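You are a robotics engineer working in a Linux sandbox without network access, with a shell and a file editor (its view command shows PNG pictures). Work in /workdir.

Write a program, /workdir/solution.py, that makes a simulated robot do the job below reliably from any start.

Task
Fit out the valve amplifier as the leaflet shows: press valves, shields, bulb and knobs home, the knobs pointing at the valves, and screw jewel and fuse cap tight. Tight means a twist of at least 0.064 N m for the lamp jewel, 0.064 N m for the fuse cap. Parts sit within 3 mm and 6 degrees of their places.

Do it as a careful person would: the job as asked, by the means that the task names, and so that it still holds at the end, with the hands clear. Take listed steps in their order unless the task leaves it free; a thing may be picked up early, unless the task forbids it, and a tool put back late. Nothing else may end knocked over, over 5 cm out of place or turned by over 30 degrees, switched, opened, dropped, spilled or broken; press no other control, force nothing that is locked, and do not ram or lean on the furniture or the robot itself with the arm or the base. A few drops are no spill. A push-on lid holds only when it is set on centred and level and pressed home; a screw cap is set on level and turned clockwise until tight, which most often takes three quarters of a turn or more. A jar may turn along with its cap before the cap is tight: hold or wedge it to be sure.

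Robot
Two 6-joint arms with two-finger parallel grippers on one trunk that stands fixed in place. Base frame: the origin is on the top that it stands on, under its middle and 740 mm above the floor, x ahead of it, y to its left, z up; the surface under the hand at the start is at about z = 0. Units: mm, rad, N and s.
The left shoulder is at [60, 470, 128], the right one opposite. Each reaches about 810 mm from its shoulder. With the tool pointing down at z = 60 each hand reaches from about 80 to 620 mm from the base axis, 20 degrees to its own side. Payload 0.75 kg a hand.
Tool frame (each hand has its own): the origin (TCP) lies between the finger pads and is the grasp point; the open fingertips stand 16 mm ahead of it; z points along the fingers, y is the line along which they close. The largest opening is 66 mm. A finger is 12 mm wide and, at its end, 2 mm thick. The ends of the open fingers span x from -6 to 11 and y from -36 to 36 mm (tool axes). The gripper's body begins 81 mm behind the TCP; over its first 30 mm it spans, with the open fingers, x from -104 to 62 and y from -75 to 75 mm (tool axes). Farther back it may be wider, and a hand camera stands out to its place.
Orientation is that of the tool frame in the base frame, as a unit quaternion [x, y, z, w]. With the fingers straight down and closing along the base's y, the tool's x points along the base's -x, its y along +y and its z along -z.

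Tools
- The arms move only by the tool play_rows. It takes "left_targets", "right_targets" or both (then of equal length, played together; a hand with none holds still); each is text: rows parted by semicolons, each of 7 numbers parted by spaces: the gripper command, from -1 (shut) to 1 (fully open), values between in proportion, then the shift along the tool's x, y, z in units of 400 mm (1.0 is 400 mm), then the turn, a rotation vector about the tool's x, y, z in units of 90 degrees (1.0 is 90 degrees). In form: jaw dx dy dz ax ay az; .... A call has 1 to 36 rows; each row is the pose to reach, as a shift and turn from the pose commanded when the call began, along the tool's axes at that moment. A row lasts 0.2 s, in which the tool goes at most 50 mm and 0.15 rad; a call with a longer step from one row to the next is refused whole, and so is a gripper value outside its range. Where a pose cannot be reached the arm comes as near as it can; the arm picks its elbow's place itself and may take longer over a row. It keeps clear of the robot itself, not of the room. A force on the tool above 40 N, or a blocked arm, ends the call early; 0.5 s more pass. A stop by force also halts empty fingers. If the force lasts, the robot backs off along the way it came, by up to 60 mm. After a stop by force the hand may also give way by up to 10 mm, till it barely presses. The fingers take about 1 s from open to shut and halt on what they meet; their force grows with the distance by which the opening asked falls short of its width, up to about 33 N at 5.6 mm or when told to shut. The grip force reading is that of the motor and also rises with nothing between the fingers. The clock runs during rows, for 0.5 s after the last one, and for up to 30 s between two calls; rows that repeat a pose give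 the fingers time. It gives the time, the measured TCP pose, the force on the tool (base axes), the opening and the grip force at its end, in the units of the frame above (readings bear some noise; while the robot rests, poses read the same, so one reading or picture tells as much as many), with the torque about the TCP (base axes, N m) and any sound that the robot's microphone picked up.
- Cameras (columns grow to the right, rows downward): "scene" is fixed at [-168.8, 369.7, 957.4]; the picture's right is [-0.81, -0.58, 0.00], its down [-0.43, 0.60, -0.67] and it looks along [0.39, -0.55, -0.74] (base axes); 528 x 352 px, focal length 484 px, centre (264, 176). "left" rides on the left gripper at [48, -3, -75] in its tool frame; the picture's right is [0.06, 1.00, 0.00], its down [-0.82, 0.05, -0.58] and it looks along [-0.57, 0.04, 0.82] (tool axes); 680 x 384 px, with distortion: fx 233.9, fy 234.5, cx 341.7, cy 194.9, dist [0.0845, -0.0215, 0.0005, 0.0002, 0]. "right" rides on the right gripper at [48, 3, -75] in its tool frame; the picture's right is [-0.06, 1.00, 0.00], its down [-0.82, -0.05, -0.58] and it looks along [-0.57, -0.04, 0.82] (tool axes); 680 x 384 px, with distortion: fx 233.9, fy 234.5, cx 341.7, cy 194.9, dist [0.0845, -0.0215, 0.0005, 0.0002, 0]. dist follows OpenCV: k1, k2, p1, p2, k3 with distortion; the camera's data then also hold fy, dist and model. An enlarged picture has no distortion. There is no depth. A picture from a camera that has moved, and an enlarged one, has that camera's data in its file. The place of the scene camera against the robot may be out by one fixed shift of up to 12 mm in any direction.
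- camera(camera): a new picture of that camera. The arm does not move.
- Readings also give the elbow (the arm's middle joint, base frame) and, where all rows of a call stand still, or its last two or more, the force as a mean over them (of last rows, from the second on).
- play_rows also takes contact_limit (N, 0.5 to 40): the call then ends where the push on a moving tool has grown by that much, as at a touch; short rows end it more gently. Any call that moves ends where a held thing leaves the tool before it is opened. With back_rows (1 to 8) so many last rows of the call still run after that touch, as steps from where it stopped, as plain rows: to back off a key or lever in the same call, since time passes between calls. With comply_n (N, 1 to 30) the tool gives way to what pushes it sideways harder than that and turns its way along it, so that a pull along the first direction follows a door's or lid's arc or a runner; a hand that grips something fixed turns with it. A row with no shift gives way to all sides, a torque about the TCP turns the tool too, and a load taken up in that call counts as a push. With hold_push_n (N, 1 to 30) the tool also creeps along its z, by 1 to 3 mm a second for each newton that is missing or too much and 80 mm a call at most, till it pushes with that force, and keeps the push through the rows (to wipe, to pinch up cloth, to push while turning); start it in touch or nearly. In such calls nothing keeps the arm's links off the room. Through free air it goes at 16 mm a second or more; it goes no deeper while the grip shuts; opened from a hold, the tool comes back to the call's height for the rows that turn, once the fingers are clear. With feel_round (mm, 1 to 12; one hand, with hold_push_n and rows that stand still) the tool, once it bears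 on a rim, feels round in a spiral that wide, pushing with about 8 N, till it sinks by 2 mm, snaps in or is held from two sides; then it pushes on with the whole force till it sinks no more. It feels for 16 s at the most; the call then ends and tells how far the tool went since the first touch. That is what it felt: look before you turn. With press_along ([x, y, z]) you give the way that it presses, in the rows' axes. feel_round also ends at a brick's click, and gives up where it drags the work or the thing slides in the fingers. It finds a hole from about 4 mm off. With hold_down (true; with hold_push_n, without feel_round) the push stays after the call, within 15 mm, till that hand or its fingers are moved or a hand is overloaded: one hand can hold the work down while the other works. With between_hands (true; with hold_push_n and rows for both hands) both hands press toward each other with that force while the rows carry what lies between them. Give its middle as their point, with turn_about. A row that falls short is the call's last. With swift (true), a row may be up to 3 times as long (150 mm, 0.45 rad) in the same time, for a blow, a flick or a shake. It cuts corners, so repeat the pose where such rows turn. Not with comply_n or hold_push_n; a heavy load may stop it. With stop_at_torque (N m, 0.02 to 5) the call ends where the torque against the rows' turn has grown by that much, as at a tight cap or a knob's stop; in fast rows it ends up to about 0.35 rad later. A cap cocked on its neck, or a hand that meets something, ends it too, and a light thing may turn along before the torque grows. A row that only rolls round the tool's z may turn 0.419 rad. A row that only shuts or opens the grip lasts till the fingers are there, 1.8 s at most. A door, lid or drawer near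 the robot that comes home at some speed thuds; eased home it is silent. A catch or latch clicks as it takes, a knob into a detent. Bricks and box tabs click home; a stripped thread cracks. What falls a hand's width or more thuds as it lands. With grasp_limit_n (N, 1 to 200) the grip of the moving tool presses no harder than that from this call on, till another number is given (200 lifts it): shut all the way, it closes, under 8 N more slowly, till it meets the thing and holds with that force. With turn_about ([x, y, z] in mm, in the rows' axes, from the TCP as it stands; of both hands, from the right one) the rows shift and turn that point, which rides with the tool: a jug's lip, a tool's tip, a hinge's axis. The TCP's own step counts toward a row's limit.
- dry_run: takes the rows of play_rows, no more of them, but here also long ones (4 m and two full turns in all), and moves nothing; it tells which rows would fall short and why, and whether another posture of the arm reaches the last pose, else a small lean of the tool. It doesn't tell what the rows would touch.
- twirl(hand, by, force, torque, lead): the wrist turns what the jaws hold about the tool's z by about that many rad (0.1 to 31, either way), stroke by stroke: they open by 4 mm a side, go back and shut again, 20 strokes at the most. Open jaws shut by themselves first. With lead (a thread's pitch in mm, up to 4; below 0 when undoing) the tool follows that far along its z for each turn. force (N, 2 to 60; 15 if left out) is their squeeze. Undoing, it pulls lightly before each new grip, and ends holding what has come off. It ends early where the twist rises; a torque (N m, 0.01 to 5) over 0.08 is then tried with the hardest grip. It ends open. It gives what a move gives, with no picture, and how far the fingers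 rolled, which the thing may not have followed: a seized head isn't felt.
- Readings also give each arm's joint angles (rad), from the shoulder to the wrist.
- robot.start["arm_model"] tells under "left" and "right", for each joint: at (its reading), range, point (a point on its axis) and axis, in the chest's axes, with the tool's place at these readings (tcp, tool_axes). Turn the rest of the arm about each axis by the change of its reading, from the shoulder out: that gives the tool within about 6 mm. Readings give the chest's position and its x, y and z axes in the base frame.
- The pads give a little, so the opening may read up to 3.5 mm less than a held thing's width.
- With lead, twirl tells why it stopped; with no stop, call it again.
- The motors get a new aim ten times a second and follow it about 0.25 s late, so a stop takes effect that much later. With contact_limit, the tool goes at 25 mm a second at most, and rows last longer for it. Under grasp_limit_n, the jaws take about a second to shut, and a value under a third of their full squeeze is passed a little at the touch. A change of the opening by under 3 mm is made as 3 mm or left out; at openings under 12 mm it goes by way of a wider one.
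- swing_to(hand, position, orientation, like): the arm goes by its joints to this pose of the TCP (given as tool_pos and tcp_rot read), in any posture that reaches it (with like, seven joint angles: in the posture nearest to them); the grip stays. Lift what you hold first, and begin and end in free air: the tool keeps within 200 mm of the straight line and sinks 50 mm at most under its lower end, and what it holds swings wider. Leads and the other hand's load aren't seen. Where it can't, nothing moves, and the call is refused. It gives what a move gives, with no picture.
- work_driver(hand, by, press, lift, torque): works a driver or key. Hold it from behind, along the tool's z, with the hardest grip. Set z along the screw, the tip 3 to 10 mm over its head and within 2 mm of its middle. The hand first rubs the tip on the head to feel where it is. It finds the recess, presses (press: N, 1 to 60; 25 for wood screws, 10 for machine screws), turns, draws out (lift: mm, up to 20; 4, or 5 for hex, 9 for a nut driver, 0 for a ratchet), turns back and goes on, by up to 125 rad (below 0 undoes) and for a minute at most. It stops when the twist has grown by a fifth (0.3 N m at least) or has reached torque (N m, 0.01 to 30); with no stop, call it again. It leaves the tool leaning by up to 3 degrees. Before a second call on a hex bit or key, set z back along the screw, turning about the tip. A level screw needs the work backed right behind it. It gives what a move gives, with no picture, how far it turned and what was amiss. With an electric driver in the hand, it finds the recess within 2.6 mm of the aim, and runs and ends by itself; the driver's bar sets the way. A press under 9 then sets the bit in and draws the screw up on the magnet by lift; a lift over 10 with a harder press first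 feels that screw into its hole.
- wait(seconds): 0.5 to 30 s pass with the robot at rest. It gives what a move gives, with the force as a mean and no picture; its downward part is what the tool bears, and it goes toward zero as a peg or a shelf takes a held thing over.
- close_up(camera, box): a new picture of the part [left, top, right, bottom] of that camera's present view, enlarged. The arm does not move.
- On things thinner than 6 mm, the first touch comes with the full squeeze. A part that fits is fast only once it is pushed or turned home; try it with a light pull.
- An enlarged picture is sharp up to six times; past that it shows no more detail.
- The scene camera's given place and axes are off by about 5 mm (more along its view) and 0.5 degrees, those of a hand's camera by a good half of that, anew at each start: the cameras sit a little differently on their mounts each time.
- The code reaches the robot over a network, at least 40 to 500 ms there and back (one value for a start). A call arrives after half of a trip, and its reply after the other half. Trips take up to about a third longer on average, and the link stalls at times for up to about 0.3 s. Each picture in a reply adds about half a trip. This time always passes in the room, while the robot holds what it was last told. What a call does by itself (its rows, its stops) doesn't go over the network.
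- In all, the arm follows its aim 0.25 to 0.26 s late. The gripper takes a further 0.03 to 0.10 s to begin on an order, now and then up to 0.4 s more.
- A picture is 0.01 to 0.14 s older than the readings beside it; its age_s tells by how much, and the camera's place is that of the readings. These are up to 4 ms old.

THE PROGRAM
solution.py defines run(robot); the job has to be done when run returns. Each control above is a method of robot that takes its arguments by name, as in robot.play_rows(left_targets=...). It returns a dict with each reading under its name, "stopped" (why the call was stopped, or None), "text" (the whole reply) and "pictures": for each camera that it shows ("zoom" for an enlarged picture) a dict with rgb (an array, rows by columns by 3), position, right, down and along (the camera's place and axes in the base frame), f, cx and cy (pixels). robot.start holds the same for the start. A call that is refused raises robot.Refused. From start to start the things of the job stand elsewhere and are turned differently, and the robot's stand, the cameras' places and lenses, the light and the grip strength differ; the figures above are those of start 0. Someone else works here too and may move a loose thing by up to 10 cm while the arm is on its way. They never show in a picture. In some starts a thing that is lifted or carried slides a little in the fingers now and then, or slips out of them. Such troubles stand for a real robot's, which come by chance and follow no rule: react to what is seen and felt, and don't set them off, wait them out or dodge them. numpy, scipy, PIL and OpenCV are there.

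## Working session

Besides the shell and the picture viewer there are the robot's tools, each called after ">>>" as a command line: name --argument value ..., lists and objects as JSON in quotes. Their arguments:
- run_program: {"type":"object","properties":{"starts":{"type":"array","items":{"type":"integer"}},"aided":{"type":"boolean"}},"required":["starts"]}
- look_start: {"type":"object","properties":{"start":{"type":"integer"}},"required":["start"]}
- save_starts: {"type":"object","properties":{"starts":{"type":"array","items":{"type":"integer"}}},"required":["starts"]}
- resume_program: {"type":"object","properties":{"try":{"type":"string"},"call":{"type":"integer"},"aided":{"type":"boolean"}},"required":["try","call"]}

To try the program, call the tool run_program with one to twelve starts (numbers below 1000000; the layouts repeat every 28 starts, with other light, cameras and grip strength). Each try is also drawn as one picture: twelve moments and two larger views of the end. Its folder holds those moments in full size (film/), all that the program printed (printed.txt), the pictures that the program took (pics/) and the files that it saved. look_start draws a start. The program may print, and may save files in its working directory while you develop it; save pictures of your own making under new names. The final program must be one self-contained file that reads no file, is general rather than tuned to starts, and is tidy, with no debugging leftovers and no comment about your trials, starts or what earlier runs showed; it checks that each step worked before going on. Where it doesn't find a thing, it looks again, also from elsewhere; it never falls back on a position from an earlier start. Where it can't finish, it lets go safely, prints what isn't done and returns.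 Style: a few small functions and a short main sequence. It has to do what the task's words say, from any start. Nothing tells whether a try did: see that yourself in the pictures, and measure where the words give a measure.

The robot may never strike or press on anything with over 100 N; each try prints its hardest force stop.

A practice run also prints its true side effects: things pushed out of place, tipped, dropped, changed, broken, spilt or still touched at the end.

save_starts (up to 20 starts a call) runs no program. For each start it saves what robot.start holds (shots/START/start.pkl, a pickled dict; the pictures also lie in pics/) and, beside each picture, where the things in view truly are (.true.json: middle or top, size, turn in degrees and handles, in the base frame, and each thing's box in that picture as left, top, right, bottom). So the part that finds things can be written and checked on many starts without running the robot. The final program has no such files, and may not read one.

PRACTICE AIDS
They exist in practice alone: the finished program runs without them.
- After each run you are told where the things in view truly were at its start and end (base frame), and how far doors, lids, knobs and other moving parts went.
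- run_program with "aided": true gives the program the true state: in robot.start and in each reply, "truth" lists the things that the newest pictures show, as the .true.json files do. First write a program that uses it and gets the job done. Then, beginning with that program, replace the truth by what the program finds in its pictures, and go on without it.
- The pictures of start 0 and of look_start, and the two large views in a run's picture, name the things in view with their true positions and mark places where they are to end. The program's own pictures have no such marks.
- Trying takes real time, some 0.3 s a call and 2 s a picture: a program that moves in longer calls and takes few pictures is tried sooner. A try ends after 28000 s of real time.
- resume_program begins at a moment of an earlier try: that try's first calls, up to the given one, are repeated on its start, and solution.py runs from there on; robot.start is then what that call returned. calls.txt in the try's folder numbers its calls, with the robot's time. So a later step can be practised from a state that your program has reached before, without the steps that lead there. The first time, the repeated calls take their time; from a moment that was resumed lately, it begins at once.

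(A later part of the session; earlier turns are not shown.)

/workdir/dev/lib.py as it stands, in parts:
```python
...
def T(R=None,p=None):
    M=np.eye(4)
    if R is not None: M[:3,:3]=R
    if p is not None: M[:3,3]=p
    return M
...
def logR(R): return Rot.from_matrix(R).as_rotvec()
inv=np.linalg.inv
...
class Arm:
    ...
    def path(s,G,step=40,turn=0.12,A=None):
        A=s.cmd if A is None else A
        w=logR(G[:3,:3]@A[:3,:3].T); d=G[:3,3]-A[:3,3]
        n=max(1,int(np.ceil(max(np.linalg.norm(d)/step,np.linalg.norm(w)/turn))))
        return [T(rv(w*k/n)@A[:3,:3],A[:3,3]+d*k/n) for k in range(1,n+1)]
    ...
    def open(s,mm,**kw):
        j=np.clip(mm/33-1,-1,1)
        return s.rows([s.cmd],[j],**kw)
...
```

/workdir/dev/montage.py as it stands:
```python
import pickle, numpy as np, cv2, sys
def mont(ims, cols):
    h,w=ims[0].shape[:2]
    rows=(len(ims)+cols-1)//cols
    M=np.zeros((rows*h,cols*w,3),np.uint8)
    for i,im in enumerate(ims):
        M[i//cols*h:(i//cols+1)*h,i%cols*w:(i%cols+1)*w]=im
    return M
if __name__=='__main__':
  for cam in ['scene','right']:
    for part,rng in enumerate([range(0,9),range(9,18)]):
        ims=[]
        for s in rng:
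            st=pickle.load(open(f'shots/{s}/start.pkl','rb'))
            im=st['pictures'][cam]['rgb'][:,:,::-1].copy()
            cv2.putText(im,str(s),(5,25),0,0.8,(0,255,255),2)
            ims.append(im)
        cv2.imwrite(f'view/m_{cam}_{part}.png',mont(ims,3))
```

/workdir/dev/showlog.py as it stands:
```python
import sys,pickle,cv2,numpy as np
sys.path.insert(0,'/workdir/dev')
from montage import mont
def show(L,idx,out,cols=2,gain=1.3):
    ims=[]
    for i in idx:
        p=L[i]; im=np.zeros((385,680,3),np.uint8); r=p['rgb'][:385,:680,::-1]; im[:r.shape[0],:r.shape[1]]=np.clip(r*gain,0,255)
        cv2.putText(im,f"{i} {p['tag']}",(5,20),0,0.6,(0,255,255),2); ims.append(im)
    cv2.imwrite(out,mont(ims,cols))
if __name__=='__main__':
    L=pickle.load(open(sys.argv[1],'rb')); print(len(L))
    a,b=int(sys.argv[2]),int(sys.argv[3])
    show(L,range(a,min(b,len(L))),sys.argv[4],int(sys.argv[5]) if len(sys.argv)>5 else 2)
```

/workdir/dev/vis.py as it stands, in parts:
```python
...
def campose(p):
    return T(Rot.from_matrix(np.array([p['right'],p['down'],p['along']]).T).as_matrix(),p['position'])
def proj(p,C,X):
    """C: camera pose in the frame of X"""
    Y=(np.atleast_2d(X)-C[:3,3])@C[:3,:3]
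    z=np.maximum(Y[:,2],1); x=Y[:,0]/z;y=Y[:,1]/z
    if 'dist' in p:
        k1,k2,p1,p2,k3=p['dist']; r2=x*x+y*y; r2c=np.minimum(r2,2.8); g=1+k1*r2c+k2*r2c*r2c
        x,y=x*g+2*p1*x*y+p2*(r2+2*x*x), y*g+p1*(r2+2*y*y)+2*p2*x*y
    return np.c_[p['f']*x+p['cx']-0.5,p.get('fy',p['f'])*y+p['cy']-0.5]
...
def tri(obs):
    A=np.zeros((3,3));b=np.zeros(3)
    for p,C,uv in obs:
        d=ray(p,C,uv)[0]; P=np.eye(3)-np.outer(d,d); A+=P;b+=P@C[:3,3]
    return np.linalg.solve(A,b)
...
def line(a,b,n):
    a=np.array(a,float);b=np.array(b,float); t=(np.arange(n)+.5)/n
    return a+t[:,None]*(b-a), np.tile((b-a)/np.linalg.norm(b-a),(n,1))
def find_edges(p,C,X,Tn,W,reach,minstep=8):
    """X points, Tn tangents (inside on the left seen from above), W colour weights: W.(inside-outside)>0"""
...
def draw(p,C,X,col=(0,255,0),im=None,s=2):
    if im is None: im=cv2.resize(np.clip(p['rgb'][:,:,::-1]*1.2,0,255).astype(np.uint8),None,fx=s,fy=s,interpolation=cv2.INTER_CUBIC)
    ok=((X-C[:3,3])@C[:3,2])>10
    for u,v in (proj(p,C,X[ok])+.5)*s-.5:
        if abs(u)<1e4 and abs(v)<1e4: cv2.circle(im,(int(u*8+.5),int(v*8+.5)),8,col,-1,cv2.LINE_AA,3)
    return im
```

>>> run_program --starts '[0,1,2,3,4,5,6,7,8,9,10,11]'

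```text
start 0: the program ran to its end; ended at 17 s after 19 calls; force stops 0; side effects: none; picture: runs/005_start0/film.png
truly, at the start (base frame, mm): glass fuse middle [365.0, -450.0, 24.0], turned -72.0 degrees; small valve middle [212.0, -6.0, 43.0], turned -86.0 degrees; valve shield middle [277.0, -535.0, 40.0], turned -72.0 degrees; small valve middle [297.0, 0.0, 43.0], turned -86.0 degrees; valve shield middle [353.0, -511.0, 40.0], turned -72.0 degrees; small valve middle [382.0, 6.0, 43.0], turned -86.0 degrees; valve shield middle [429.0, -486.0, 40.0], turned -72.0 degrees; power valve middle [209.0, 48.0, 49.0], turned -86.0 degrees; power valve middle [293.0, 54.0, 49.0], turned -86.0 degrees; rectifier valve middle [378.0, 60.0, 57.0], turned -86.0 degrees; pilot bulb middle [251.0, -487.0, 21.0], turned -72.0 degrees; lamp jewel middle [308.0, -469.0, 20.0], turned -72.0 degrees; fuse cap middle [422.0, -431.0, 17.0], turned -72.0 degrees; pointer knob middle [166.0, -122.0, 8.0], turned -55.0 degrees; pointer knob middle [279.0, -182.0, 8.0], turned -154.0 degrees; pointer knob middle [184.0, -200.0, 8.0], turned -115.0 degrees
truly, at the end (base frame, mm): small valve middle [212.0, -6.0, 43.0], turned -86.0 degrees; valve shield middle [277.0, -535.0, 40.0], turned -72.0 degrees; small valve middle [297.0, 0.0, 43.0], turned -86.0 degrees; valve shield middle [353.0, -511.0, 40.0], turned -72.0 degrees; small valve middle [382.0, 6.0, 43.0], turned -86.0 degrees; valve shield middle [429.0, -486.0, 40.0], turned -72.0 degrees; power valve middle [209.0, 48.0, 49.0], turned -86.0 degrees; power valve middle [293.0, 54.0, 49.0], turned -86.0 degrees; rectifier valve middle [378.0, 60.0, 57.0], turned -86.0 degrees; lamp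 jewel middle [308.0, -469.0, 20.0], turned -72.0 degrees; fuse cap middle [422.0, -431.0, 17.0], turned -72.0 degrees; pointer knob middle [166.0, -122.0, 8.0], turned -55.0 degrees; pointer knob middle [279.0, -182.0, 8.0], turned -154.0 degrees; pointer knob middle [184.0, -200.0, 8.0], turned -115.0 degrees; pointer knob middle [244.0, -266.0, 8.0], turned -53.0 degrees; pointer knob middle [161.0, -278.0, 8.0], turned -96.0 degrees

start 1: the program ran to its end; ended at 17 s after 19 calls; force stops 0; side effects: none; picture: runs/005_start1/film.png
truly, at the start (base frame, mm): glass fuse middle [356.0, -399.0, 24.0], turned -81.0 degrees; small valve middle [293.0, -27.0, 43.0], turned -87.0 degrees; valve shield middle [256.0, -469.0, 40.0], turned -81.0 degrees; small valve middle [378.0, -22.0, 43.0], turned -87.0 degrees; valve shield middle [335.0, -457.0, 40.0], turned -81.0 degrees; small valve middle [463.0, -17.0, 43.0], turned -87.0 degrees; valve shield middle [414.0, -444.0, 40.0], turned -81.0 degrees; power valve middle [290.0, 27.0, 49.0], turned -87.0 degrees; power valve middle [374.0, 32.0, 49.0], turned -87.0 degrees; rectifier valve middle [459.0, 37.0, 57.0], turned -87.0 degrees; pilot bulb middle [237.0, -417.0, 21.0], turned -81.0 degrees; lamp jewel middle [297.0, -408.0, 20.0], turned -81.0 degrees; fuse cap middle [415.0, -389.0, 17.0], turned -81.0 degrees; pointer knob middle [175.0, -103.0, 8.0], turned -64.0 degrees; pointer knob middle [165.0, -207.0, 8.0], turned -124.0 degrees; pointer knob middle [271.0, -174.0, 8.0], turned -105.0 degrees
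truly, at the end (base frame, mm): small valve middle [293.0, -27.0, 43.0], turned -87.0 degrees; valve shield middle [256.0, -469.0, 40.0], turned -81.0 degrees; small valve middle [378.0, -22.0, 43.0], turned -87.0 degrees; valve shield middle [335.0, -457.0, 40.0], turned -81.0 degrees; small valve middle [463.0, -17.0, 43.0], turned -87.0 degrees; valve shield middle [414.0, -444.0, 40.0], turned -81.0 degrees; power valve middle [290.0, 27.0, 49.0], turned -87.0 degrees; power valve middle [374.0, 32.0, 49.0], turned -87.0 degrees; rectifier valve middle [459.0, 37.0, 57.0], turned -87.0 degrees; lamp jewel middle [297.0, -408.0, 20.0], turned -81.0 degrees; pointer knob middle [175.0, -103.0, 8.0], turned -64.0 degrees; pointer knob middle [165.0, -207.0, 8.0], turned -124.0 degrees; pointer knob middle [271.0, -174.0, 8.0], turned -105.0 degrees; pointer knob middle [229.0, -263.0, 8.0], turned -5.0 degrees; pointer knob middle [244.0, -323.0, 8.0], turned -110.0 degrees; spares board middle [330.0, -430.0, 10.0], turned -81.0 degrees

start 2: the program ran to its end; ended at 18 s after 19 calls; force stops 0; side effects: none; picture: runs/005_start2/film.png
truly, at the start (base frame, mm): glass fuse middle [377.0, -426.0, 24.0], turned -96.0 degrees; small valve middle [196.0, -8.0, 43.0], turned -91.0 degrees; valve shield middle [262.0, -468.0, 40.0], turned -96.0 degrees; small valve middle [281.0, -10.0, 43.0], turned -91.0 degrees; valve shield middle [341.0, -476.0, 40.0], turned -96.0 degrees; small valve middle [366.0, -11.0, 43.0], turned -91.0 degrees; valve shield middle [421.0, -485.0, 40.0], turned -96.0 degrees; power valve middle [197.0, 46.0, 49.0], turned -91.0 degrees; power valve middle [282.0, 44.0, 49.0], turned -91.0 degrees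; rectifier valve middle [367.0, 43.0, 57.0], turned -91.0 degrees; lamp jewel middle [317.0, -419.0, 20.0], turned -96.0 degrees; fuse cap middle [437.0, -432.0, 17.0], turned -96.0 degrees; pointer knob middle [277.0, -189.0, 8.0], turned -97.0 degrees; pointer knob middle [227.0, -103.0, 8.0], turned -153.0 degrees; pointer knob middle [274.0, -233.0, 8.0], turned -79.0 degrees; pointer knob middle [219.0, -174.0, 8.0], turned -64.0 degrees
truly, at the end (base frame, mm): small valve middle [196.0, -8.0, 43.0], turned -91.0 degrees; valve shield middle [262.0, -468.0, 40.0], turned -96.0 degrees; small valve middle [281.0, -10.0, 43.0], turned -91.0 degrees; valve shield middle [341.0, -476.0, 40.0], turned -96.0 degrees; small valve middle [366.0, -11.0, 43.0], turned -91.0 degrees; valve shield middle [421.0, -485.0, 40.0], turned -96.0 degrees; power valve middle [197.0, 46.0, 49.0], turned -91.0 degrees; power valve middle [282.0, 44.0, 49.0], turned -91.0 degrees; rectifier valve middle [367.0, 43.0, 57.0], turned -91.0 degrees; lamp jewel middle [317.0, -419.0, 20.0], turned -96.0 degrees; fuse cap middle [437.0, -432.0, 17.0], turned -96.0 degrees; pointer knob middle [277.0, -189.0, 8.0], turned -97.0 degrees; pointer knob middle [227.0, -103.0, 8.0], turned -153.0 degrees; pointer knob middle [274.0, -233.0, 8.0], turned -79.0 degrees; pointer knob middle [219.0, -174.0, 8.0], turned -64.0 degrees; pointer knob middle [157.0, -259.0, 8.0], turned -91.0 degrees

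start 3: the program ran to its end; ended at 17 s after 19 calls; force stops 0; side effects: none; picture: runs/005_start3/film.png
truly, at the start (base frame, mm): glass fuse middle [355.0, -412.0, 24.0], turned -72.0 degrees; small valve middle [265.0, 6.0, 43.0], turned -85.0 degrees; valve shield middle [266.0, -497.0, 40.0], turned -72.0 degrees; small valve middle [349.0, 14.0, 43.0], turned -85.0 degrees; valve shield middle [343.0, -472.0, 40.0], turned -72.0 degrees; small valve middle [434.0, 22.0, 43.0], turned -85.0 degrees; valve shield middle [419.0, -448.0, 40.0], turned -72.0 degrees; power valve middle [260.0, 60.0, 49.0], turned -85.0 degrees; power valve middle [344.0, 68.0, 49.0], turned -85.0 degrees; rectifier valve middle [429.0, 75.0, 57.0], turned -85.0 degrees; pilot bulb middle [241.0, -448.0, 21.0], turned -72.0 degrees; lamp jewel middle [298.0, -430.0, 20.0], turned -72.0 degrees; fuse cap middle [412.0, -394.0, 17.0], turned -72.0 degrees; pointer knob middle [280.0, -183.0, 8.0], turned -57.0 degrees; pointer knob middle [214.0, -159.0, 8.0], turned -103.0 degrees; pointer knob middle [193.0, -200.0, 8.0], turned -87.0 degrees
truly, at the end (base frame, mm): small valve middle [265.0, 6.0, 43.0], turned -85.0 degrees; valve shield middle [266.0, -497.0, 40.0], turned -72.0 degrees; small valve middle [349.0, 14.0, 43.0], turned -85.0 degrees; valve shield middle [343.0, -472.0, 40.0], turned -72.0 degrees; small valve middle [434.0, 22.0, 43.0], turned -85.0 degrees; valve shield middle [419.0, -448.0, 40.0], turned -72.0 degrees; power valve middle [260.0, 60.0, 49.0], turned -85.0 degrees; power valve middle [344.0, 68.0, 49.0], turned -85.0 degrees; rectifier valve middle [429.0, 75.0, 57.0], turned -85.0 degrees; lamp jewel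 middle [298.0, -430.0, 20.0], turned -72.0 degrees; pointer knob middle [280.0, -183.0, 8.0], turned -57.0 degrees; pointer knob middle [214.0, -159.0, 8.0], turned -103.0 degrees; pointer knob middle [193.0, -200.0, 8.0], turned -87.0 degrees; pointer knob middle [284.0, -235.0, 8.0], turned -34.0 degrees; pointer knob middle [208.0, -260.0, 8.0], turned -129.0 degrees; ukulele leaflet middle [617.0, 440.0, 133.0], turned -90.0 degrees

start 4: the program ran to its end; ended at 19 s after 19 calls; force stops 0; side effects: none; picture: runs/005_start4/film.png
truly, at the start (base frame, mm): glass fuse middle [354.0, -450.0, 24.0], turned -94.0 degrees; small valve middle [165.0, -3.0, 43.0], turned -93.0 degrees; valve shield middle [240.0, -495.0, 40.0], turned -94.0 degrees; small valve middle [250.0, -8.0, 43.0], turned -93.0 degrees; valve shield middle [320.0, -501.0, 40.0], turned -94.0 degrees; small valve middle [335.0, -12.0, 43.0], turned -93.0 degrees; valve shield middle [400.0, -507.0, 40.0], turned -94.0 degrees; power valve middle [168.0, 51.0, 49.0], turned -93.0 degrees; power valve middle [253.0, 46.0, 49.0], turned -93.0 degrees; rectifier valve middle [338.0, 41.0, 57.0], turned -93.0 degrees; lamp jewel middle [294.0, -445.0, 20.0], turned -94.0 degrees; fuse cap middle [413.0, -454.0, 17.0], turned -94.0 degrees; pointer knob middle [163.0, -102.0, 8.0], turned -45.0 degrees; pointer knob middle [174.0, -181.0, 8.0], turned -147.0 degrees; pointer knob middle [230.0, -204.0, 8.0], turned -64.0 degrees; pointer knob middle [207.0, -259.0, 8.0], turned -6.0 degrees
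truly, at the end (base frame, mm): small valve middle [165.0, -3.0, 43.0], turned -93.0 degrees; valve shield middle [240.0, -495.0, 40.0], turned -94.0 degrees; small valve middle [250.0, -8.0, 43.0], turned -93.0 degrees; valve shield middle [320.0, -501.0, 40.0], turned -94.0 degrees; small valve middle [335.0, -12.0, 43.0], turned -93.0 degrees; valve shield middle [400.0, -507.0, 40.0], turned -94.0 degrees; power valve middle [168.0, 51.0, 49.0], turned -93.0 degrees; power valve middle [253.0, 46.0, 49.0], turned -93.0 degrees; rectifier valve middle [338.0, 41.0, 57.0], turned -93.0 degrees; lamp jewel middle [294.0, -445.0, 20.0], turned -94.0 degrees; fuse cap middle [413.0, -454.0, 17.0], turned -94.0 degrees; pointer knob middle [163.0, -102.0, 8.0], turned -45.0 degrees; pointer knob middle [174.0, -181.0, 8.0], turned -147.0 degrees; pointer knob middle [230.0, -204.0, 8.0], turned -64.0 degrees; pointer knob middle [207.0, -259.0, 8.0], turned -6.0 degrees; pointer knob middle [173.0, -332.0, 8.0], turned -117.0 degrees

start 5: the program ran to its end; ended at 18 s after 19 calls; force stops 0; side effects: none; picture: runs/005_start5/film.png
truly, at the start (base frame, mm): glass fuse middle [363.0, -469.0, 24.0], turned -120.0 degrees; small valve middle [231.0, -12.0, 43.0], turned -81.0 degrees; valve shield middle [240.0, -462.0, 40.0], turned -120.0 degrees; small valve middle [315.0, 1.0, 43.0], turned -81.0 degrees; valve shield middle [310.0, -501.0, 40.0], turned -120.0 degrees; small valve middle [398.0, 15.0, 43.0], turned -81.0 degrees; valve shield middle [379.0, -541.0, 40.0], turned -120.0 degrees; power valve middle [222.0, 41.0, 49.0], turned -81.0 degrees; power valve middle [306.0, 55.0, 49.0], turned -81.0 degrees; rectifier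 valve middle [390.0, 68.0, 57.0], turned -81.0 degrees; pilot bulb middle [258.0, -410.0, 21.0], turned -120.0 degrees; lamp jewel middle [311.0, -440.0, 20.0], turned -120.0 degrees; fuse cap middle [415.0, -499.0, 17.0], turned -120.0 degrees; pointer knob middle [236.0, -90.0, 8.0], turned -60.0 degrees; pointer knob middle [174.0, -254.0, 8.0], turned -155.0 degrees; pointer knob middle [258.0, -147.0, 8.0], turned -53.0 degrees
truly, at the end (base frame, mm): small valve middle [231.0, -12.0, 43.0], turned -81.0 degrees; valve shield middle [240.0, -462.0, 40.0], turned -120.0 degrees; small valve middle [315.0, 1.0, 43.0], turned -81.0 degrees; valve shield middle [310.0, -501.0, 40.0], turned -120.0 degrees; small valve middle [398.0, 15.0, 43.0], turned -81.0 degrees; valve shield middle [379.0, -541.0, 40.0], turned -120.0 degrees; power valve middle [222.0, 41.0, 49.0], turned -81.0 degrees; power valve middle [306.0, 55.0, 49.0], turned -81.0 degrees; rectifier valve middle [390.0, 68.0, 57.0], turned -81.0 degrees; lamp jewel middle [311.0, -440.0, 20.0], turned -120.0 degrees; fuse cap middle [415.0, -499.0, 17.0], turned -120.0 degrees; pointer knob middle [236.0, -90.0, 8.0], turned -60.0 degrees; pointer knob middle [174.0, -254.0, 8.0], turned -155.0 degrees; pointer knob middle [258.0, -147.0, 8.0], turned -53.0 degrees; pointer knob middle [181.0, -190.0, 8.0], turned -32.0 degrees; pointer knob middle [242.0, -286.0, 8.0], turned -123.0 degrees

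start 6: the program ran to its end; ended at 21 s after 19 calls; force stops 0; side effects: none; picture: runs/005_start6/film.png
truly, at the start (base frame, mm): glass fuse middle [350.0, -400.0, 24.0], turned -87.0 degrees; valve shield middle [243.0, -459.0, 40.0], turned -87.0 degrees; small valve middle [371.0, -16.0, 43.0], turned -94.0 degrees; valve shield middle [322.0, -455.0, 40.0], turned -87.0 degrees; small valve middle [456.0, -22.0, 43.0], turned -94.0 degrees; valve shield middle [402.0, -451.0, 40.0], turned -87.0 degrees; power valve middle [290.0, 43.0, 49.0], turned -94.0 degrees; power valve middle [374.0, 38.0, 49.0], turned -94.0 degrees; rectifier valve middle [459.0, 32.0, 57.0], turned -94.0 degrees; lamp jewel middle [290.0, -403.0, 20.0], turned -87.0 degrees; fuse cap middle [410.0, -397.0, 17.0], turned -87.0 degrees; pointer knob middle [230.0, -95.0, 8.0], turned -59.0 degrees; pointer knob middle [205.0, -155.0, 8.0], turned -112.0 degrees; pointer knob middle [282.0, -269.0, 8.0], turned -100.0 degrees; pointer knob middle [247.0, -222.0, 8.0], turned -21.0 degrees; pointer knob middle [149.0, -192.0, 8.0], turned -144.0 degrees
truly, at the end (base frame, mm): valve shield middle [243.0, -459.0, 40.0], turned -87.0 degrees; small valve middle [371.0, -16.0, 43.0], turned -94.0 degrees; valve shield middle [322.0, -455.0, 40.0], turned -87.0 degrees; small valve middle [456.0, -22.0, 43.0], turned -94.0 degrees; valve shield middle [402.0, -451.0, 40.0], turned -87.0 degrees; power valve middle [290.0, 43.0, 49.0], turned -94.0 degrees; power valve middle [374.0, 38.0, 49.0], turned -94.0 degrees; rectifier valve middle [459.0, 32.0, 57.0], turned -94.0 degrees; lamp jewel middle [290.0, -403.0, 20.0], turned -87.0 degrees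; pointer knob middle [230.0, -95.0, 8.0], turned -59.0 degrees; pointer knob middle [205.0, -155.0, 8.0], turned -112.0 degrees; pointer knob middle [282.0, -269.0, 8.0], turned -100.0 degrees; pointer knob middle [247.0, -222.0, 8.0], turned -21.0 degrees; pointer knob middle [149.0, -192.0, 8.0], turned -144.0 degrees; spares board middle [321.0, -428.0, 10.0], turned -87.0 degrees; brace rest middle [198.0, 448.0, 4.0], turned -90.0 degrees

start 7: the program ran to its end; ended at 23 s after 19 calls; force stops 0; side effects: none; picture: runs/005_start7/film.png
truly, at the start (base frame, mm): glass fuse middle [495.0, -413.0, 24.0], turned -79.0 degrees; small valve middle [251.0, 0.0, 43.0], turned -86.0 degrees; valve shield middle [397.0, -487.0, 40.0], turned -79.0 degrees; small valve middle [335.0, 6.0, 43.0], turned -86.0 degrees; valve shield middle [476.0, -472.0, 40.0], turned -79.0 degrees; small valve middle [420.0, 11.0, 43.0], turned -86.0 degrees; valve shield middle [554.0, -457.0, 40.0], turned -79.0 degrees; power valve middle [247.0, 54.0, 49.0], turned -86.0 degrees; power valve middle [332.0, 59.0, 49.0], turned -86.0 degrees; rectifier valve middle [417.0, 65.0, 57.0], turned -86.0 degrees; pilot bulb middle [377.0, -436.0, 21.0], turned -79.0 degrees; lamp jewel middle [436.0, -424.0, 20.0], turned -79.0 degrees; fuse cap middle [554.0, -402.0, 17.0], turned -79.0 degrees; pointer knob middle [200.0, -68.0, 8.0], turned -42.0 degrees; pointer knob middle [284.0, -163.0, 8.0], turned -131.0 degrees; pointer knob middle [211.0, -193.0, 8.0], turned -83.0 degrees
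truly, at the end (base frame, mm): small valve middle [251.0, 0.0, 43.0], turned -86.0 degrees; valve shield middle [397.0, -487.0, 40.0], turned -79.0 degrees; small valve middle [335.0, 6.0, 43.0], turned -86.0 degrees; valve shield middle [476.0, -472.0, 40.0], turned -79.0 degrees; small valve middle [420.0, 11.0, 43.0], turned -86.0 degrees; valve shield middle [554.0, -457.0, 40.0], turned -79.0 degrees; power valve middle [247.0, 54.0, 49.0], turned -86.0 degrees; power valve middle [332.0, 59.0, 49.0], turned -86.0 degrees; rectifier valve middle [417.0, 65.0, 57.0], turned -86.0 degrees; lamp jewel middle [436.0, -424.0, 20.0], turned -79.0 degrees; fuse cap middle [554.0, -402.0, 17.0], turned -79.0 degrees; pointer knob middle [200.0, -68.0, 8.0], turned -42.0 degrees; pointer knob middle [284.0, -163.0, 8.0], turned -131.0 degrees; pointer knob middle [211.0, -193.0, 8.0], turned -83.0 degrees; pointer knob middle [256.0, -252.0, 8.0], turned -9.0 degrees; pointer knob middle [244.0, -356.0, 8.0], turned -82.0 degrees

start 8: the program ran to its end; ended at 25 s after 19 calls; force stops 0; side effects: none; picture: runs/005_start8/film.png
truly, at the start (base frame, mm): glass fuse middle [353.0, -463.0, 24.0], turned -95.0 degrees; small valve middle [282.0, 10.0, 43.0], turned -92.0 degrees; valve shield middle [239.0, -507.0, 40.0], turned -95.0 degrees; small valve middle [366.0, 6.0, 43.0], turned -92.0 degrees; valve shield middle [318.0, -514.0, 40.0], turned -95.0 degrees; small valve middle [451.0, 3.0, 43.0], turned -92.0 degrees; valve shield middle [398.0, -522.0, 40.0], turned -95.0 degrees; power valve middle [284.0, 64.0, 49.0], turned -92.0 degrees; power valve middle [369.0, 60.0, 49.0], turned -92.0 degrees; rectifier valve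 middle [454.0, 57.0, 57.0], turned -92.0 degrees; pilot bulb middle [234.0, -452.0, 21.0], turned -95.0 degrees; lamp jewel middle [293.0, -458.0, 20.0], turned -95.0 degrees; fuse cap middle [413.0, -469.0, 17.0], turned -95.0 degrees; pointer knob middle [163.0, -180.0, 8.0], turned -61.0 degrees; pointer knob middle [244.0, -158.0, 8.0], turned -108.0 degrees; pointer knob middle [279.0, -247.0, 8.0], turned -82.0 degrees
truly, at the end (base frame, mm): small valve middle [282.0, 10.0, 43.0], turned -92.0 degrees; valve shield middle [239.0, -507.0, 40.0], turned -95.0 degrees; small valve middle [366.0, 6.0, 43.0], turned -92.0 degrees; valve shield middle [318.0, -514.0, 40.0], turned -95.0 degrees; small valve middle [451.0, 3.0, 43.0], turned -92.0 degrees; valve shield middle [398.0, -522.0, 40.0], turned -95.0 degrees; power valve middle [284.0, 64.0, 49.0], turned -92.0 degrees; power valve middle [369.0, 60.0, 49.0], turned -92.0 degrees; rectifier valve middle [454.0, 57.0, 57.0], turned -92.0 degrees; lamp jewel middle [293.0, -458.0, 20.0], turned -95.0 degrees; fuse cap middle [413.0, -469.0, 17.0], turned -95.0 degrees; pointer knob middle [163.0, -180.0, 8.0], turned -61.0 degrees; pointer knob middle [244.0, -158.0, 8.0], turned -108.0 degrees; pointer knob middle [279.0, -247.0, 8.0], turned -82.0 degrees; pointer knob middle [192.0, -264.0, 8.0], turned -28.0 degrees; pointer knob middle [244.0, -380.0, 8.0], turned -137.0 degrees

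start 9: the program ran to its end; ended at 17 s after 19 calls; force stops 0; side effects: none; picture: runs/005_start9/film.png
truly, at the start (base frame, mm): glass fuse middle [320.0, -409.0, 24.0], turned -100.0 degrees; small valve middle [218.0, 7.0, 43.0], turned -101.0 degrees; valve shield middle [202.0, -442.0, 40.0], turned -100.0 degrees; small valve middle [302.0, -9.0, 43.0], turned -101.0 degrees; valve shield middle [281.0, -457.0, 40.0], turned -100.0 degrees; small valve middle [385.0, -25.0, 43.0], turned -101.0 degrees; valve shield middle [360.0, -471.0, 40.0], turned -100.0 degrees; power valve middle [229.0, 60.0, 49.0], turned -101.0 degrees; power valve middle [312.0, 44.0, 49.0], turned -101.0 degrees; rectifier valve middle [396.0, 28.0, 57.0], turned -101.0 degrees; lamp jewel middle [261.0, -398.0, 20.0], turned -100.0 degrees; fuse cap middle [379.0, -420.0, 17.0], turned -100.0 degrees; pointer knob middle [162.0, -117.0, 8.0], turned -43.0 degrees; pointer knob middle [255.0, -155.0, 8.0], turned -138.0 degrees; pointer knob middle [196.0, -209.0, 8.0], turned -82.0 degrees; pointer knob middle [244.0, -254.0, 8.0], turned 0.0 degrees
truly, at the end (base frame, mm): small valve middle [218.0, 7.0, 43.0], turned -101.0 degrees; valve shield middle [202.0, -442.0, 40.0], turned -100.0 degrees; small valve middle [302.0, -9.0, 43.0], turned -101.0 degrees; valve shield middle [281.0, -457.0, 40.0], turned -100.0 degrees; small valve middle [385.0, -25.0, 43.0], turned -101.0 degrees; valve shield middle [360.0, -471.0, 40.0], turned -100.0 degrees; power valve middle [229.0, 60.0, 49.0], turned -101.0 degrees; power valve middle [312.0, 44.0, 49.0], turned -101.0 degrees; rectifier valve middle [396.0, 28.0, 57.0], turned -101.0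 degrees; lamp jewel middle [261.0, -398.0, 20.0], turned -100.0 degrees; fuse cap middle [379.0, -420.0, 17.0], turned -100.0 degrees; pointer knob middle [162.0, -117.0, 8.0], turned -43.0 degrees; pointer knob middle [255.0, -155.0, 8.0], turned -138.0 degrees; pointer knob middle [196.0, -209.0, 8.0], turned -82.0 degrees; pointer knob middle [244.0, -254.0, 8.0], turned 0.0 degrees; pointer knob middle [155.0, -271.0, 8.0], turned -136.0 degrees

start 10: the program ran to its end; ended at 16 s after 19 calls; force stops 0; side effects: none; picture: runs/005_start10/film.png
truly, at the start (base frame, mm): glass fuse middle [361.0, -418.0, 24.0], turned -90.0 degrees; small valve middle [252.0, 12.0, 43.0], turned -101.0 degrees; valve shield middle [251.0, -471.0, 40.0], turned -90.0 degrees; small valve middle [336.0, -4.0, 43.0], turned -101.0 degrees; valve shield middle [331.0, -471.0, 40.0], turned -90.0 degrees; small valve middle [419.0, -21.0, 43.0], turned -101.0 degrees; valve shield middle [411.0, -472.0, 40.0], turned -90.0 degrees; power valve middle [262.0, 65.0, 49.0], turned -101.0 degrees; power valve middle [346.0, 49.0, 49.0], turned -101.0 degrees; rectifier valve middle [429.0, 33.0, 57.0], turned -101.0 degrees; pilot bulb middle [241.0, -417.0, 21.0], turned -90.0 degrees; lamp jewel middle [301.0, -417.0, 20.0], turned -90.0 degrees; fuse cap middle [421.0, -418.0, 17.0], turned -90.0 degrees; pointer knob middle [209.0, -95.0, 8.0], turned -52.0 degrees; pointer knob middle [242.0, -148.0, 8.0], turned -154.0 degrees; pointer knob middle [258.0, -200.0, 8.0], turned -67.0 degrees
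truly, at the end (base frame, mm): small valve middle [252.0, 12.0, 43.0], turned -101.0 degrees; valve shield middle [251.0, -471.0, 40.0], turned -90.0 degrees; small valve middle [336.0, -4.0, 43.0], turned -101.0 degrees; valve shield middle [331.0, -471.0, 40.0], turned -90.0 degrees; small valve middle [419.0, -21.0, 43.0], turned -101.0 degrees; valve shield middle [411.0, -472.0, 40.0], turned -90.0 degrees; power valve middle [262.0, 65.0, 49.0], turned -101.0 degrees; power valve middle [346.0, 49.0, 49.0], turned -101.0 degrees; rectifier valve middle [429.0, 33.0, 57.0], turned -101.0 degrees; lamp jewel middle [301.0, -417.0, 20.0], turned -90.0 degrees; fuse cap middle [421.0, -418.0, 17.0], turned -90.0 degrees; pointer knob middle [209.0, -95.0, 8.0], turned -52.0 degrees; pointer knob middle [242.0, -148.0, 8.0], turned -154.0 degrees; pointer knob middle [258.0, -200.0, 8.0], turned -67.0 degrees; pointer knob middle [193.0, -193.0, 8.0], turned -13.0 degrees; pointer knob middle [184.0, -353.0, 8.0], turned -77.0 degrees

start 11: the program ran to its end; ended at 17 s after 19 calls; force stops 0; side effects: none; picture: runs/005_start11/film.png
truly, at the start (base frame, mm): glass fuse middle [388.0, -401.0, 24.0], turned -82.0 degrees; small valve middle [180.0, 20.0, 43.0], turned -89.0 degrees; valve shield middle [286.0, -469.0, 40.0], turned -82.0 degrees; small valve middle [265.0, 21.0, 43.0], turned -89.0 degrees; valve shield middle [366.0, -458.0, 40.0], turned -82.0 degrees; small valve middle [350.0, 23.0, 43.0], turned -89.0 degrees; valve shield middle [445.0, -447.0, 40.0], turned -82.0 degrees; power valve middle [180.0, 74.0, 49.0], turned -89.0 degrees; power valve middle [265.0, 75.0, 49.0], turned -89.0 degrees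; rectifier valve middle [350.0, 77.0, 57.0], turned -89.0 degrees; pilot bulb middle [269.0, -417.0, 21.0], turned -82.0 degrees; lamp jewel middle [328.0, -409.0, 20.0], turned -82.0 degrees; fuse cap middle [447.0, -392.0, 17.0], turned -82.0 degrees; pointer knob middle [147.0, -220.0, 8.0], turned -91.0 degrees; pointer knob middle [193.0, -111.0, 8.0], turned -153.0 degrees; pointer knob middle [225.0, -201.0, 8.0], turned -81.0 degrees
truly, at the end (base frame, mm): small valve middle [180.0, 20.0, 43.0], turned -89.0 degrees; valve shield middle [286.0, -469.0, 40.0], turned -82.0 degrees; small valve middle [265.0, 21.0, 43.0], turned -89.0 degrees; valve shield middle [366.0, -458.0, 40.0], turned -82.0 degrees; small valve middle [350.0, 23.0, 43.0], turned -89.0 degrees; valve shield middle [445.0, -447.0, 40.0], turned -82.0 degrees; power valve middle [180.0, 74.0, 49.0], turned -89.0 degrees; power valve middle [265.0, 75.0, 49.0], turned -89.0 degrees; rectifier valve middle [350.0, 77.0, 57.0], turned -89.0 degrees; lamp jewel middle [328.0, -409.0, 20.0], turned -82.0 degrees; pointer knob middle [147.0, -220.0, 8.0], turned -91.0 degrees; pointer knob middle [193.0, -111.0, 8.0], turned -153.0 degrees; pointer knob middle [225.0, -201.0, 8.0], turned -81.0 degrees; pointer knob middle [195.0, -285.0, 8.0], turned 3.0 degrees; pointer knob middle [256.0, -258.0, 8.0], turned -87.0 degrees; spares board middle [362.0, -431.0, 10.0], turned -82.0 degrees
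```

```bash
cd /workdir; python3 - <<'E'
import sys; sys.path.insert(0,'dev')
from showlog import *
L=pickle.load(open('runs/005_start0/log.pkl','rb'))+pickle.load(open('runs/005_start1/log.pkl','rb'))
show(L,[0,1,2,3,4,14,7,17,8,9],'view/a.png',2,1.5)
E
```

```text
(no output)
```

View /workdir/view/a.png

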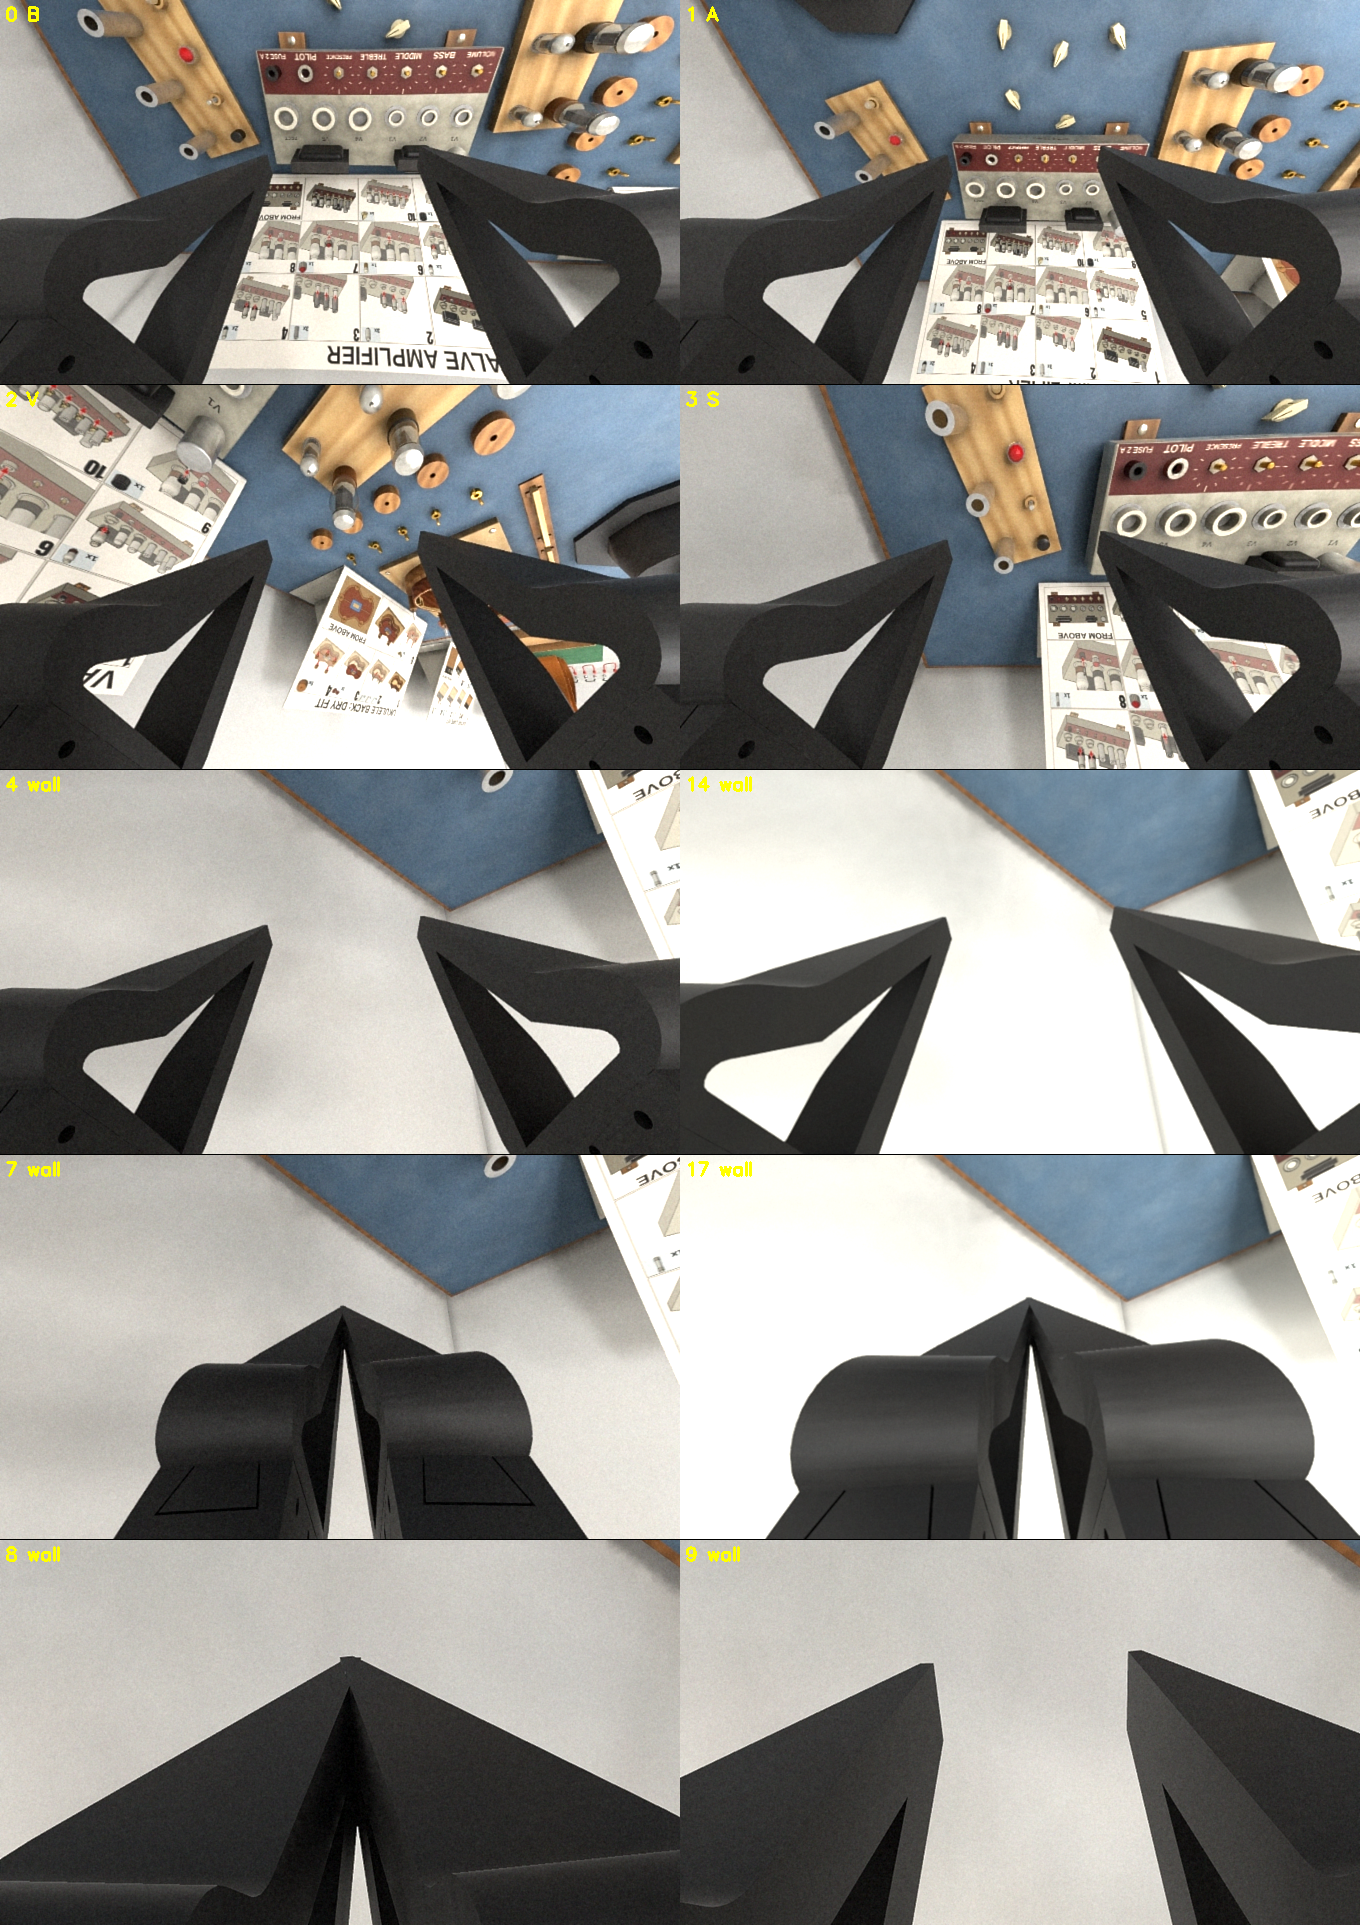

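```bash
cd /workdir/dev; cat > fing.py <<'E'
from vis import *
from montage import mont
Ls=[pickle.load(open(f'/workdir/runs/005_start{s}/log.pkl','rb')) for s in range(12)]
Mn=np.array([inv(p['pose'])@campose(p) for L in Ls for p in L])
M0=T(Rot.from_matrix(Mn[:,:3,:3]).mean().as_matrix(),Mn[:,:3,3].mean(0))
if __name__=='__main__':
  print(M0,Mn[:,:3,3].std(0),np.degrees(logR(M0[:3,:3])),[p['opening'] for p in Ls[0]])
  # silhouettes -> contour points; fit straight lines by tip-relative windows
  def lines(p):
    g=cv2.GaussianBlur(p['rgb'].astype(np.float32).max(2),(0,0),0.8)
    m=(g<75).astype(np.uint8); m[:100]=0
    return m
  out=[]
  for s in (0,1):
    for i in (4,5,6):
        p=Ls[s][i]; out.append(np.dstack([lines(p)*255]*3))
  p=Ls[0]
  def t(o):
    obs=[(p[i],T(None,[0,-sg*p[i]['opening']/2,0])@M0,uv) for i,sg,uv in o]; return tri(obs)
  ims=[]
  for i in (4,5,6):
    im=cv2.resize(np.clip(p[i]['rgb'][:,:,::-1]*2.0,0,255).astype(np.uint8),None,fx=1,fy=1)
    for u in range(0,680,50): cv2.line(im,(u,0),(u,384),(0,200,255),1)
    for u in range(0,384,50): cv2.line(im,(0,u),(680,u),(0,200,255),1)
    ims.append(im[100:])
  cv2.imwrite('/workdir/view/a.png',mont(ims,2))
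E
python3 fing.py
```

```text
[[ -0.06  -0.82  -0.57  47.26]
 [  1.    -0.05  -0.03   2.87]
 [  0.    -0.58   0.82 -75.5 ]
 [  0.     0.     0.     1.  ]] [0.59 0.56 0.38] [-26.88 -28.57  90.22] [66.0, 66.0, 66.0, 66.0, 66.0, 44.1, 21.9, 0.0, 0.0, 21.9]
```

View /workdir/view/a.png

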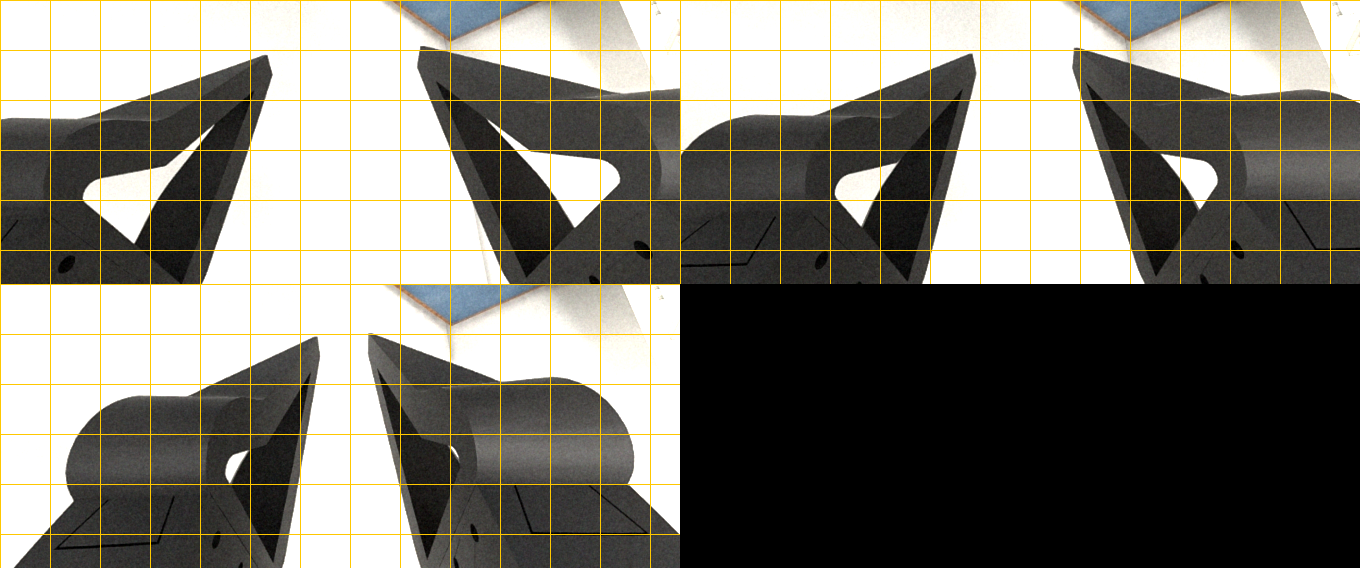

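```bash
cd /workdir/dev; cat > fing2.py <<'E'
from fing import *
p=Ls[0]
def t(o):
    obs=[(p[i],T(None,[0,-sg*p[i]['opening']/2,0])@M0,uv) for i,sg,uv in o]; return tri(obs)
print('tip top',t([(4,1,(420,146)),(5,1,(394,148)),(6,1,(369,149))]),t([(4,-1,(268,155)),(5,-1,(293,154)),(6,-1,(317,153))]))
print('tip low',t([(4,1,(417,166)),(5,1,(392,168)),(6,1,(368,170))]),t([(4,-1,(272,174)),(5,-1,(296,172)),(6,-1,(320,171))]))
print('base low',t([(4,1,(502,369)),(5,1,(458,370)),(6,1,(414,372))]),t([(4,-1,(208,372)),(5,-1,(250,373)),(6,-1,(290,373))]))
print('outer',t([(4,1,(618,193)),(5,1,(560,195)),(6,1,(501,197))]),t([(4,-1,(80,219)),(5,-1,(133,215)),(6,-1,(186,212))]))
P0=np.array([[6,1.5,16],[20,20,-30],[6,0,16],[-6,0,16],[-6,0,16],[-6,3,-50.]])
P0[1]=t([(4,1,(618,193)),(5,1,(560,195)),(6,1,(501,197))]); P0[5]=t([(4,1,(502,369)),(5,1,(458,370)),(6,1,(414,372))])
def model(P,o):
    X=[];Tn=[]
    for sg in (1,-1):
        Q=(P+[0,o/2,0])*[1,sg,1]
        for (a,b),n,(t0,t1) in zip(((1,0),(2,3),(4,5)),(24,4,30),((.2,.93),(.15,.8),(.05,.85))):
            x,tn=line(Q[a]+t0*(Q[b]-Q[a]),Q[a]+t1*(Q[b]-Q[a]),n); X.append(x);Tn.append(tn*sg)
    return np.concatenate(X),np.concatenate(Tn)
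def unpack(v): return v[:18].reshape(6,3),[T(rv(v[18+6*k:][:3])@M0[:3,:3],M0[:3,3]+v[21+6*k:][:3]) for k in range(12)]
v=np.r_[P0.ravel(),np.zeros(72)]
pics=[(k,Ls[k][i]) for k in range(12) for i in (4,5,6,9)]
for reach in (30,20,12,6,3,2,2):
    P,Ms=unpack(v); M=[]
    for k,p in pics:
        X,Tn=model(P,p['opening']); q,n,ok,b=find_edges(p,Ms[k],X,Tn,np.tile(-LUM,(len(X),1)),min(reach*p['f']/234,40),20); M.append((q[ok],n[ok],ok))
    def res(v):
        P,Ms=unpack(v); r=[((proj(p,Ms[k],model(P,p['opening'])[0][ok])-q)*n).sum(1) for (k,p),(q,n,ok) in zip(pics,M)]
        e=v[18:].reshape(12,6)
        return np.r_[np.concatenate(r),(e/[.005,.005,.005,4,4,4]).ravel()*.2,(P-P0).ravel()*.02,100*(P[2]-[6,P[2,1],16]),100*(P[[0,3,4],2]-16),100*(P[[1,5],2]-P0[[1,5],2]),100*(P[4,0]-P[3,0])*0]
    s=least_squares(res,v,loss='cauchy',f_scale=reach/4,max_nfev=10,x_scale='jac'); v=s.x
    print(reach,len(s.fun),np.median(np.abs(s.fun)))
P,Ms=unpack(v); print(P)
for k in range(12): e=v[18+6*k:][:6]; print(k,np.degrees(e[:3]),e[3:],M0[:3,:3].T@e[3:])
print(v[18:].reshape(12,6).mean(0))
pickle.dump((P,Ms),open('fing.pkl','wb'))
cv2.imwrite('/workdir/view/a.png',mont([draw(p,Ms[k],model(P,p['opening'])[0],s=1) for k,p in (pics[0],pics[6],pics[7],pics[37])],2))
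E
time python3 fing2.py
```

```text
tip top [ 3.13  1.49 20.92] [ 2.61  0.3  21.42]
tip low [-5.91  0.93 19.09] [-5.    0.97 18.21]
base low [-27.54   6.29 -49.75] [-27.07  -4.06 -49.46]
outer [ 15.07  24.18 -33.71] [ 15.92 -21.92 -34.82]
30 4932 0.910804929631904
20 4707 0.6472250716691922
12 5083 0.13737611060542226
6 5036 0.1298881032254605
3 4757 0.1326464685094548
2 4729 0.1323204142384616
2 4729 0.1323204142384616
[[  9.79   2.94  16.  ]
 [ 20.2   23.77 -33.71]
 [  6.    -0.1   16.  ]
 [-26.83  -0.35  16.  ]
 [  0.8   -0.25  16.  ]
 [-23.72   6.72 -49.75]]
0 [ 0.23 -0.14  0.12] [ 6.14 -0.2  -2.44] [-0.57 -3.6  -5.52]
1 [ 0.23 -0.18  0.17] [-0.11 -2.89  3.72] [-2.88 -1.91  3.21]
2 [0.07 0.13 0.16] [ 1.31 -1.93 -0.73] [-2.01 -0.56 -1.28]
3 [-0.02 -0.02  0.06] [2.06 1.01 4.77] [ 0.89 -4.47  2.68]
4 [-0.2  -0.21  0.45] [-1.47  1.1   3.04] [ 1.19 -0.6   3.29]
5 [-0.01 -0.04 -0.01] [ 0.17 -0.65  2.67] [-0.66 -1.64  2.11]
6 [-0.01 -0.15  0.13] [ 1.29 -0.93  1.49] [-1.   -1.87  0.51]
7 [0.09 0.07 0.11] [ 4.   -0.26 -0.87] [-0.5  -2.75 -3.  ]
8 [-0.09  0.13  0.03] [ 5.11  1.24 -0.6 ] [ 0.93 -3.89 -3.47]
9 [0.17 0.02 0.64] [ 3.07 -1.96  4.09] [-2.14 -4.76  1.65]
10 [ 0.61 -0.06  0.16] [ 2.32 -2.73  1.69] [-2.86 -2.73  0.14]
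11 [-0.05  0.04  0.15] [ 0.55  2.8  -0.46] [ 2.76 -0.32 -0.79]
[ 0.   -0.    0.    2.04 -0.45  1.36]Traceback (most recent call last):
  File "/workdir/dev/fing2.py", line 35, in <module>
    cv2.imwrite('/workdir/view/a.png',mont([draw(p,Ms[k],model(P,p['opening'])[0],s=1) for k,p in (pics[0],pics[6],pics[7],pics[37])],2))
                                      ~~~~^^^^^^^^^^^^^^^^^^^^^^^^^^^^^^^^^^^^^^^^^^^^^^^^^^^^^^^^^^^^^^^^^^^^^^^^^^^^^^^^^^^^^^^^^^^^^^
  File "/workdir/dev/montage.py", line 7, in mont
    M[i//cols*h:(i//cols+1)*h,i%cols*w:(i%cols+1)*w]=im
    ~^^^^^^^^^^^^^^^^^^^^^^^^^^^^^^^^^^^^^^^^^^^^^^^
ValueError: could not broadcast input array from shape (385,680,3) into shape (384,680,3)

real	0m46.064s
user	0m49.694s
sys	0m0.380s
```

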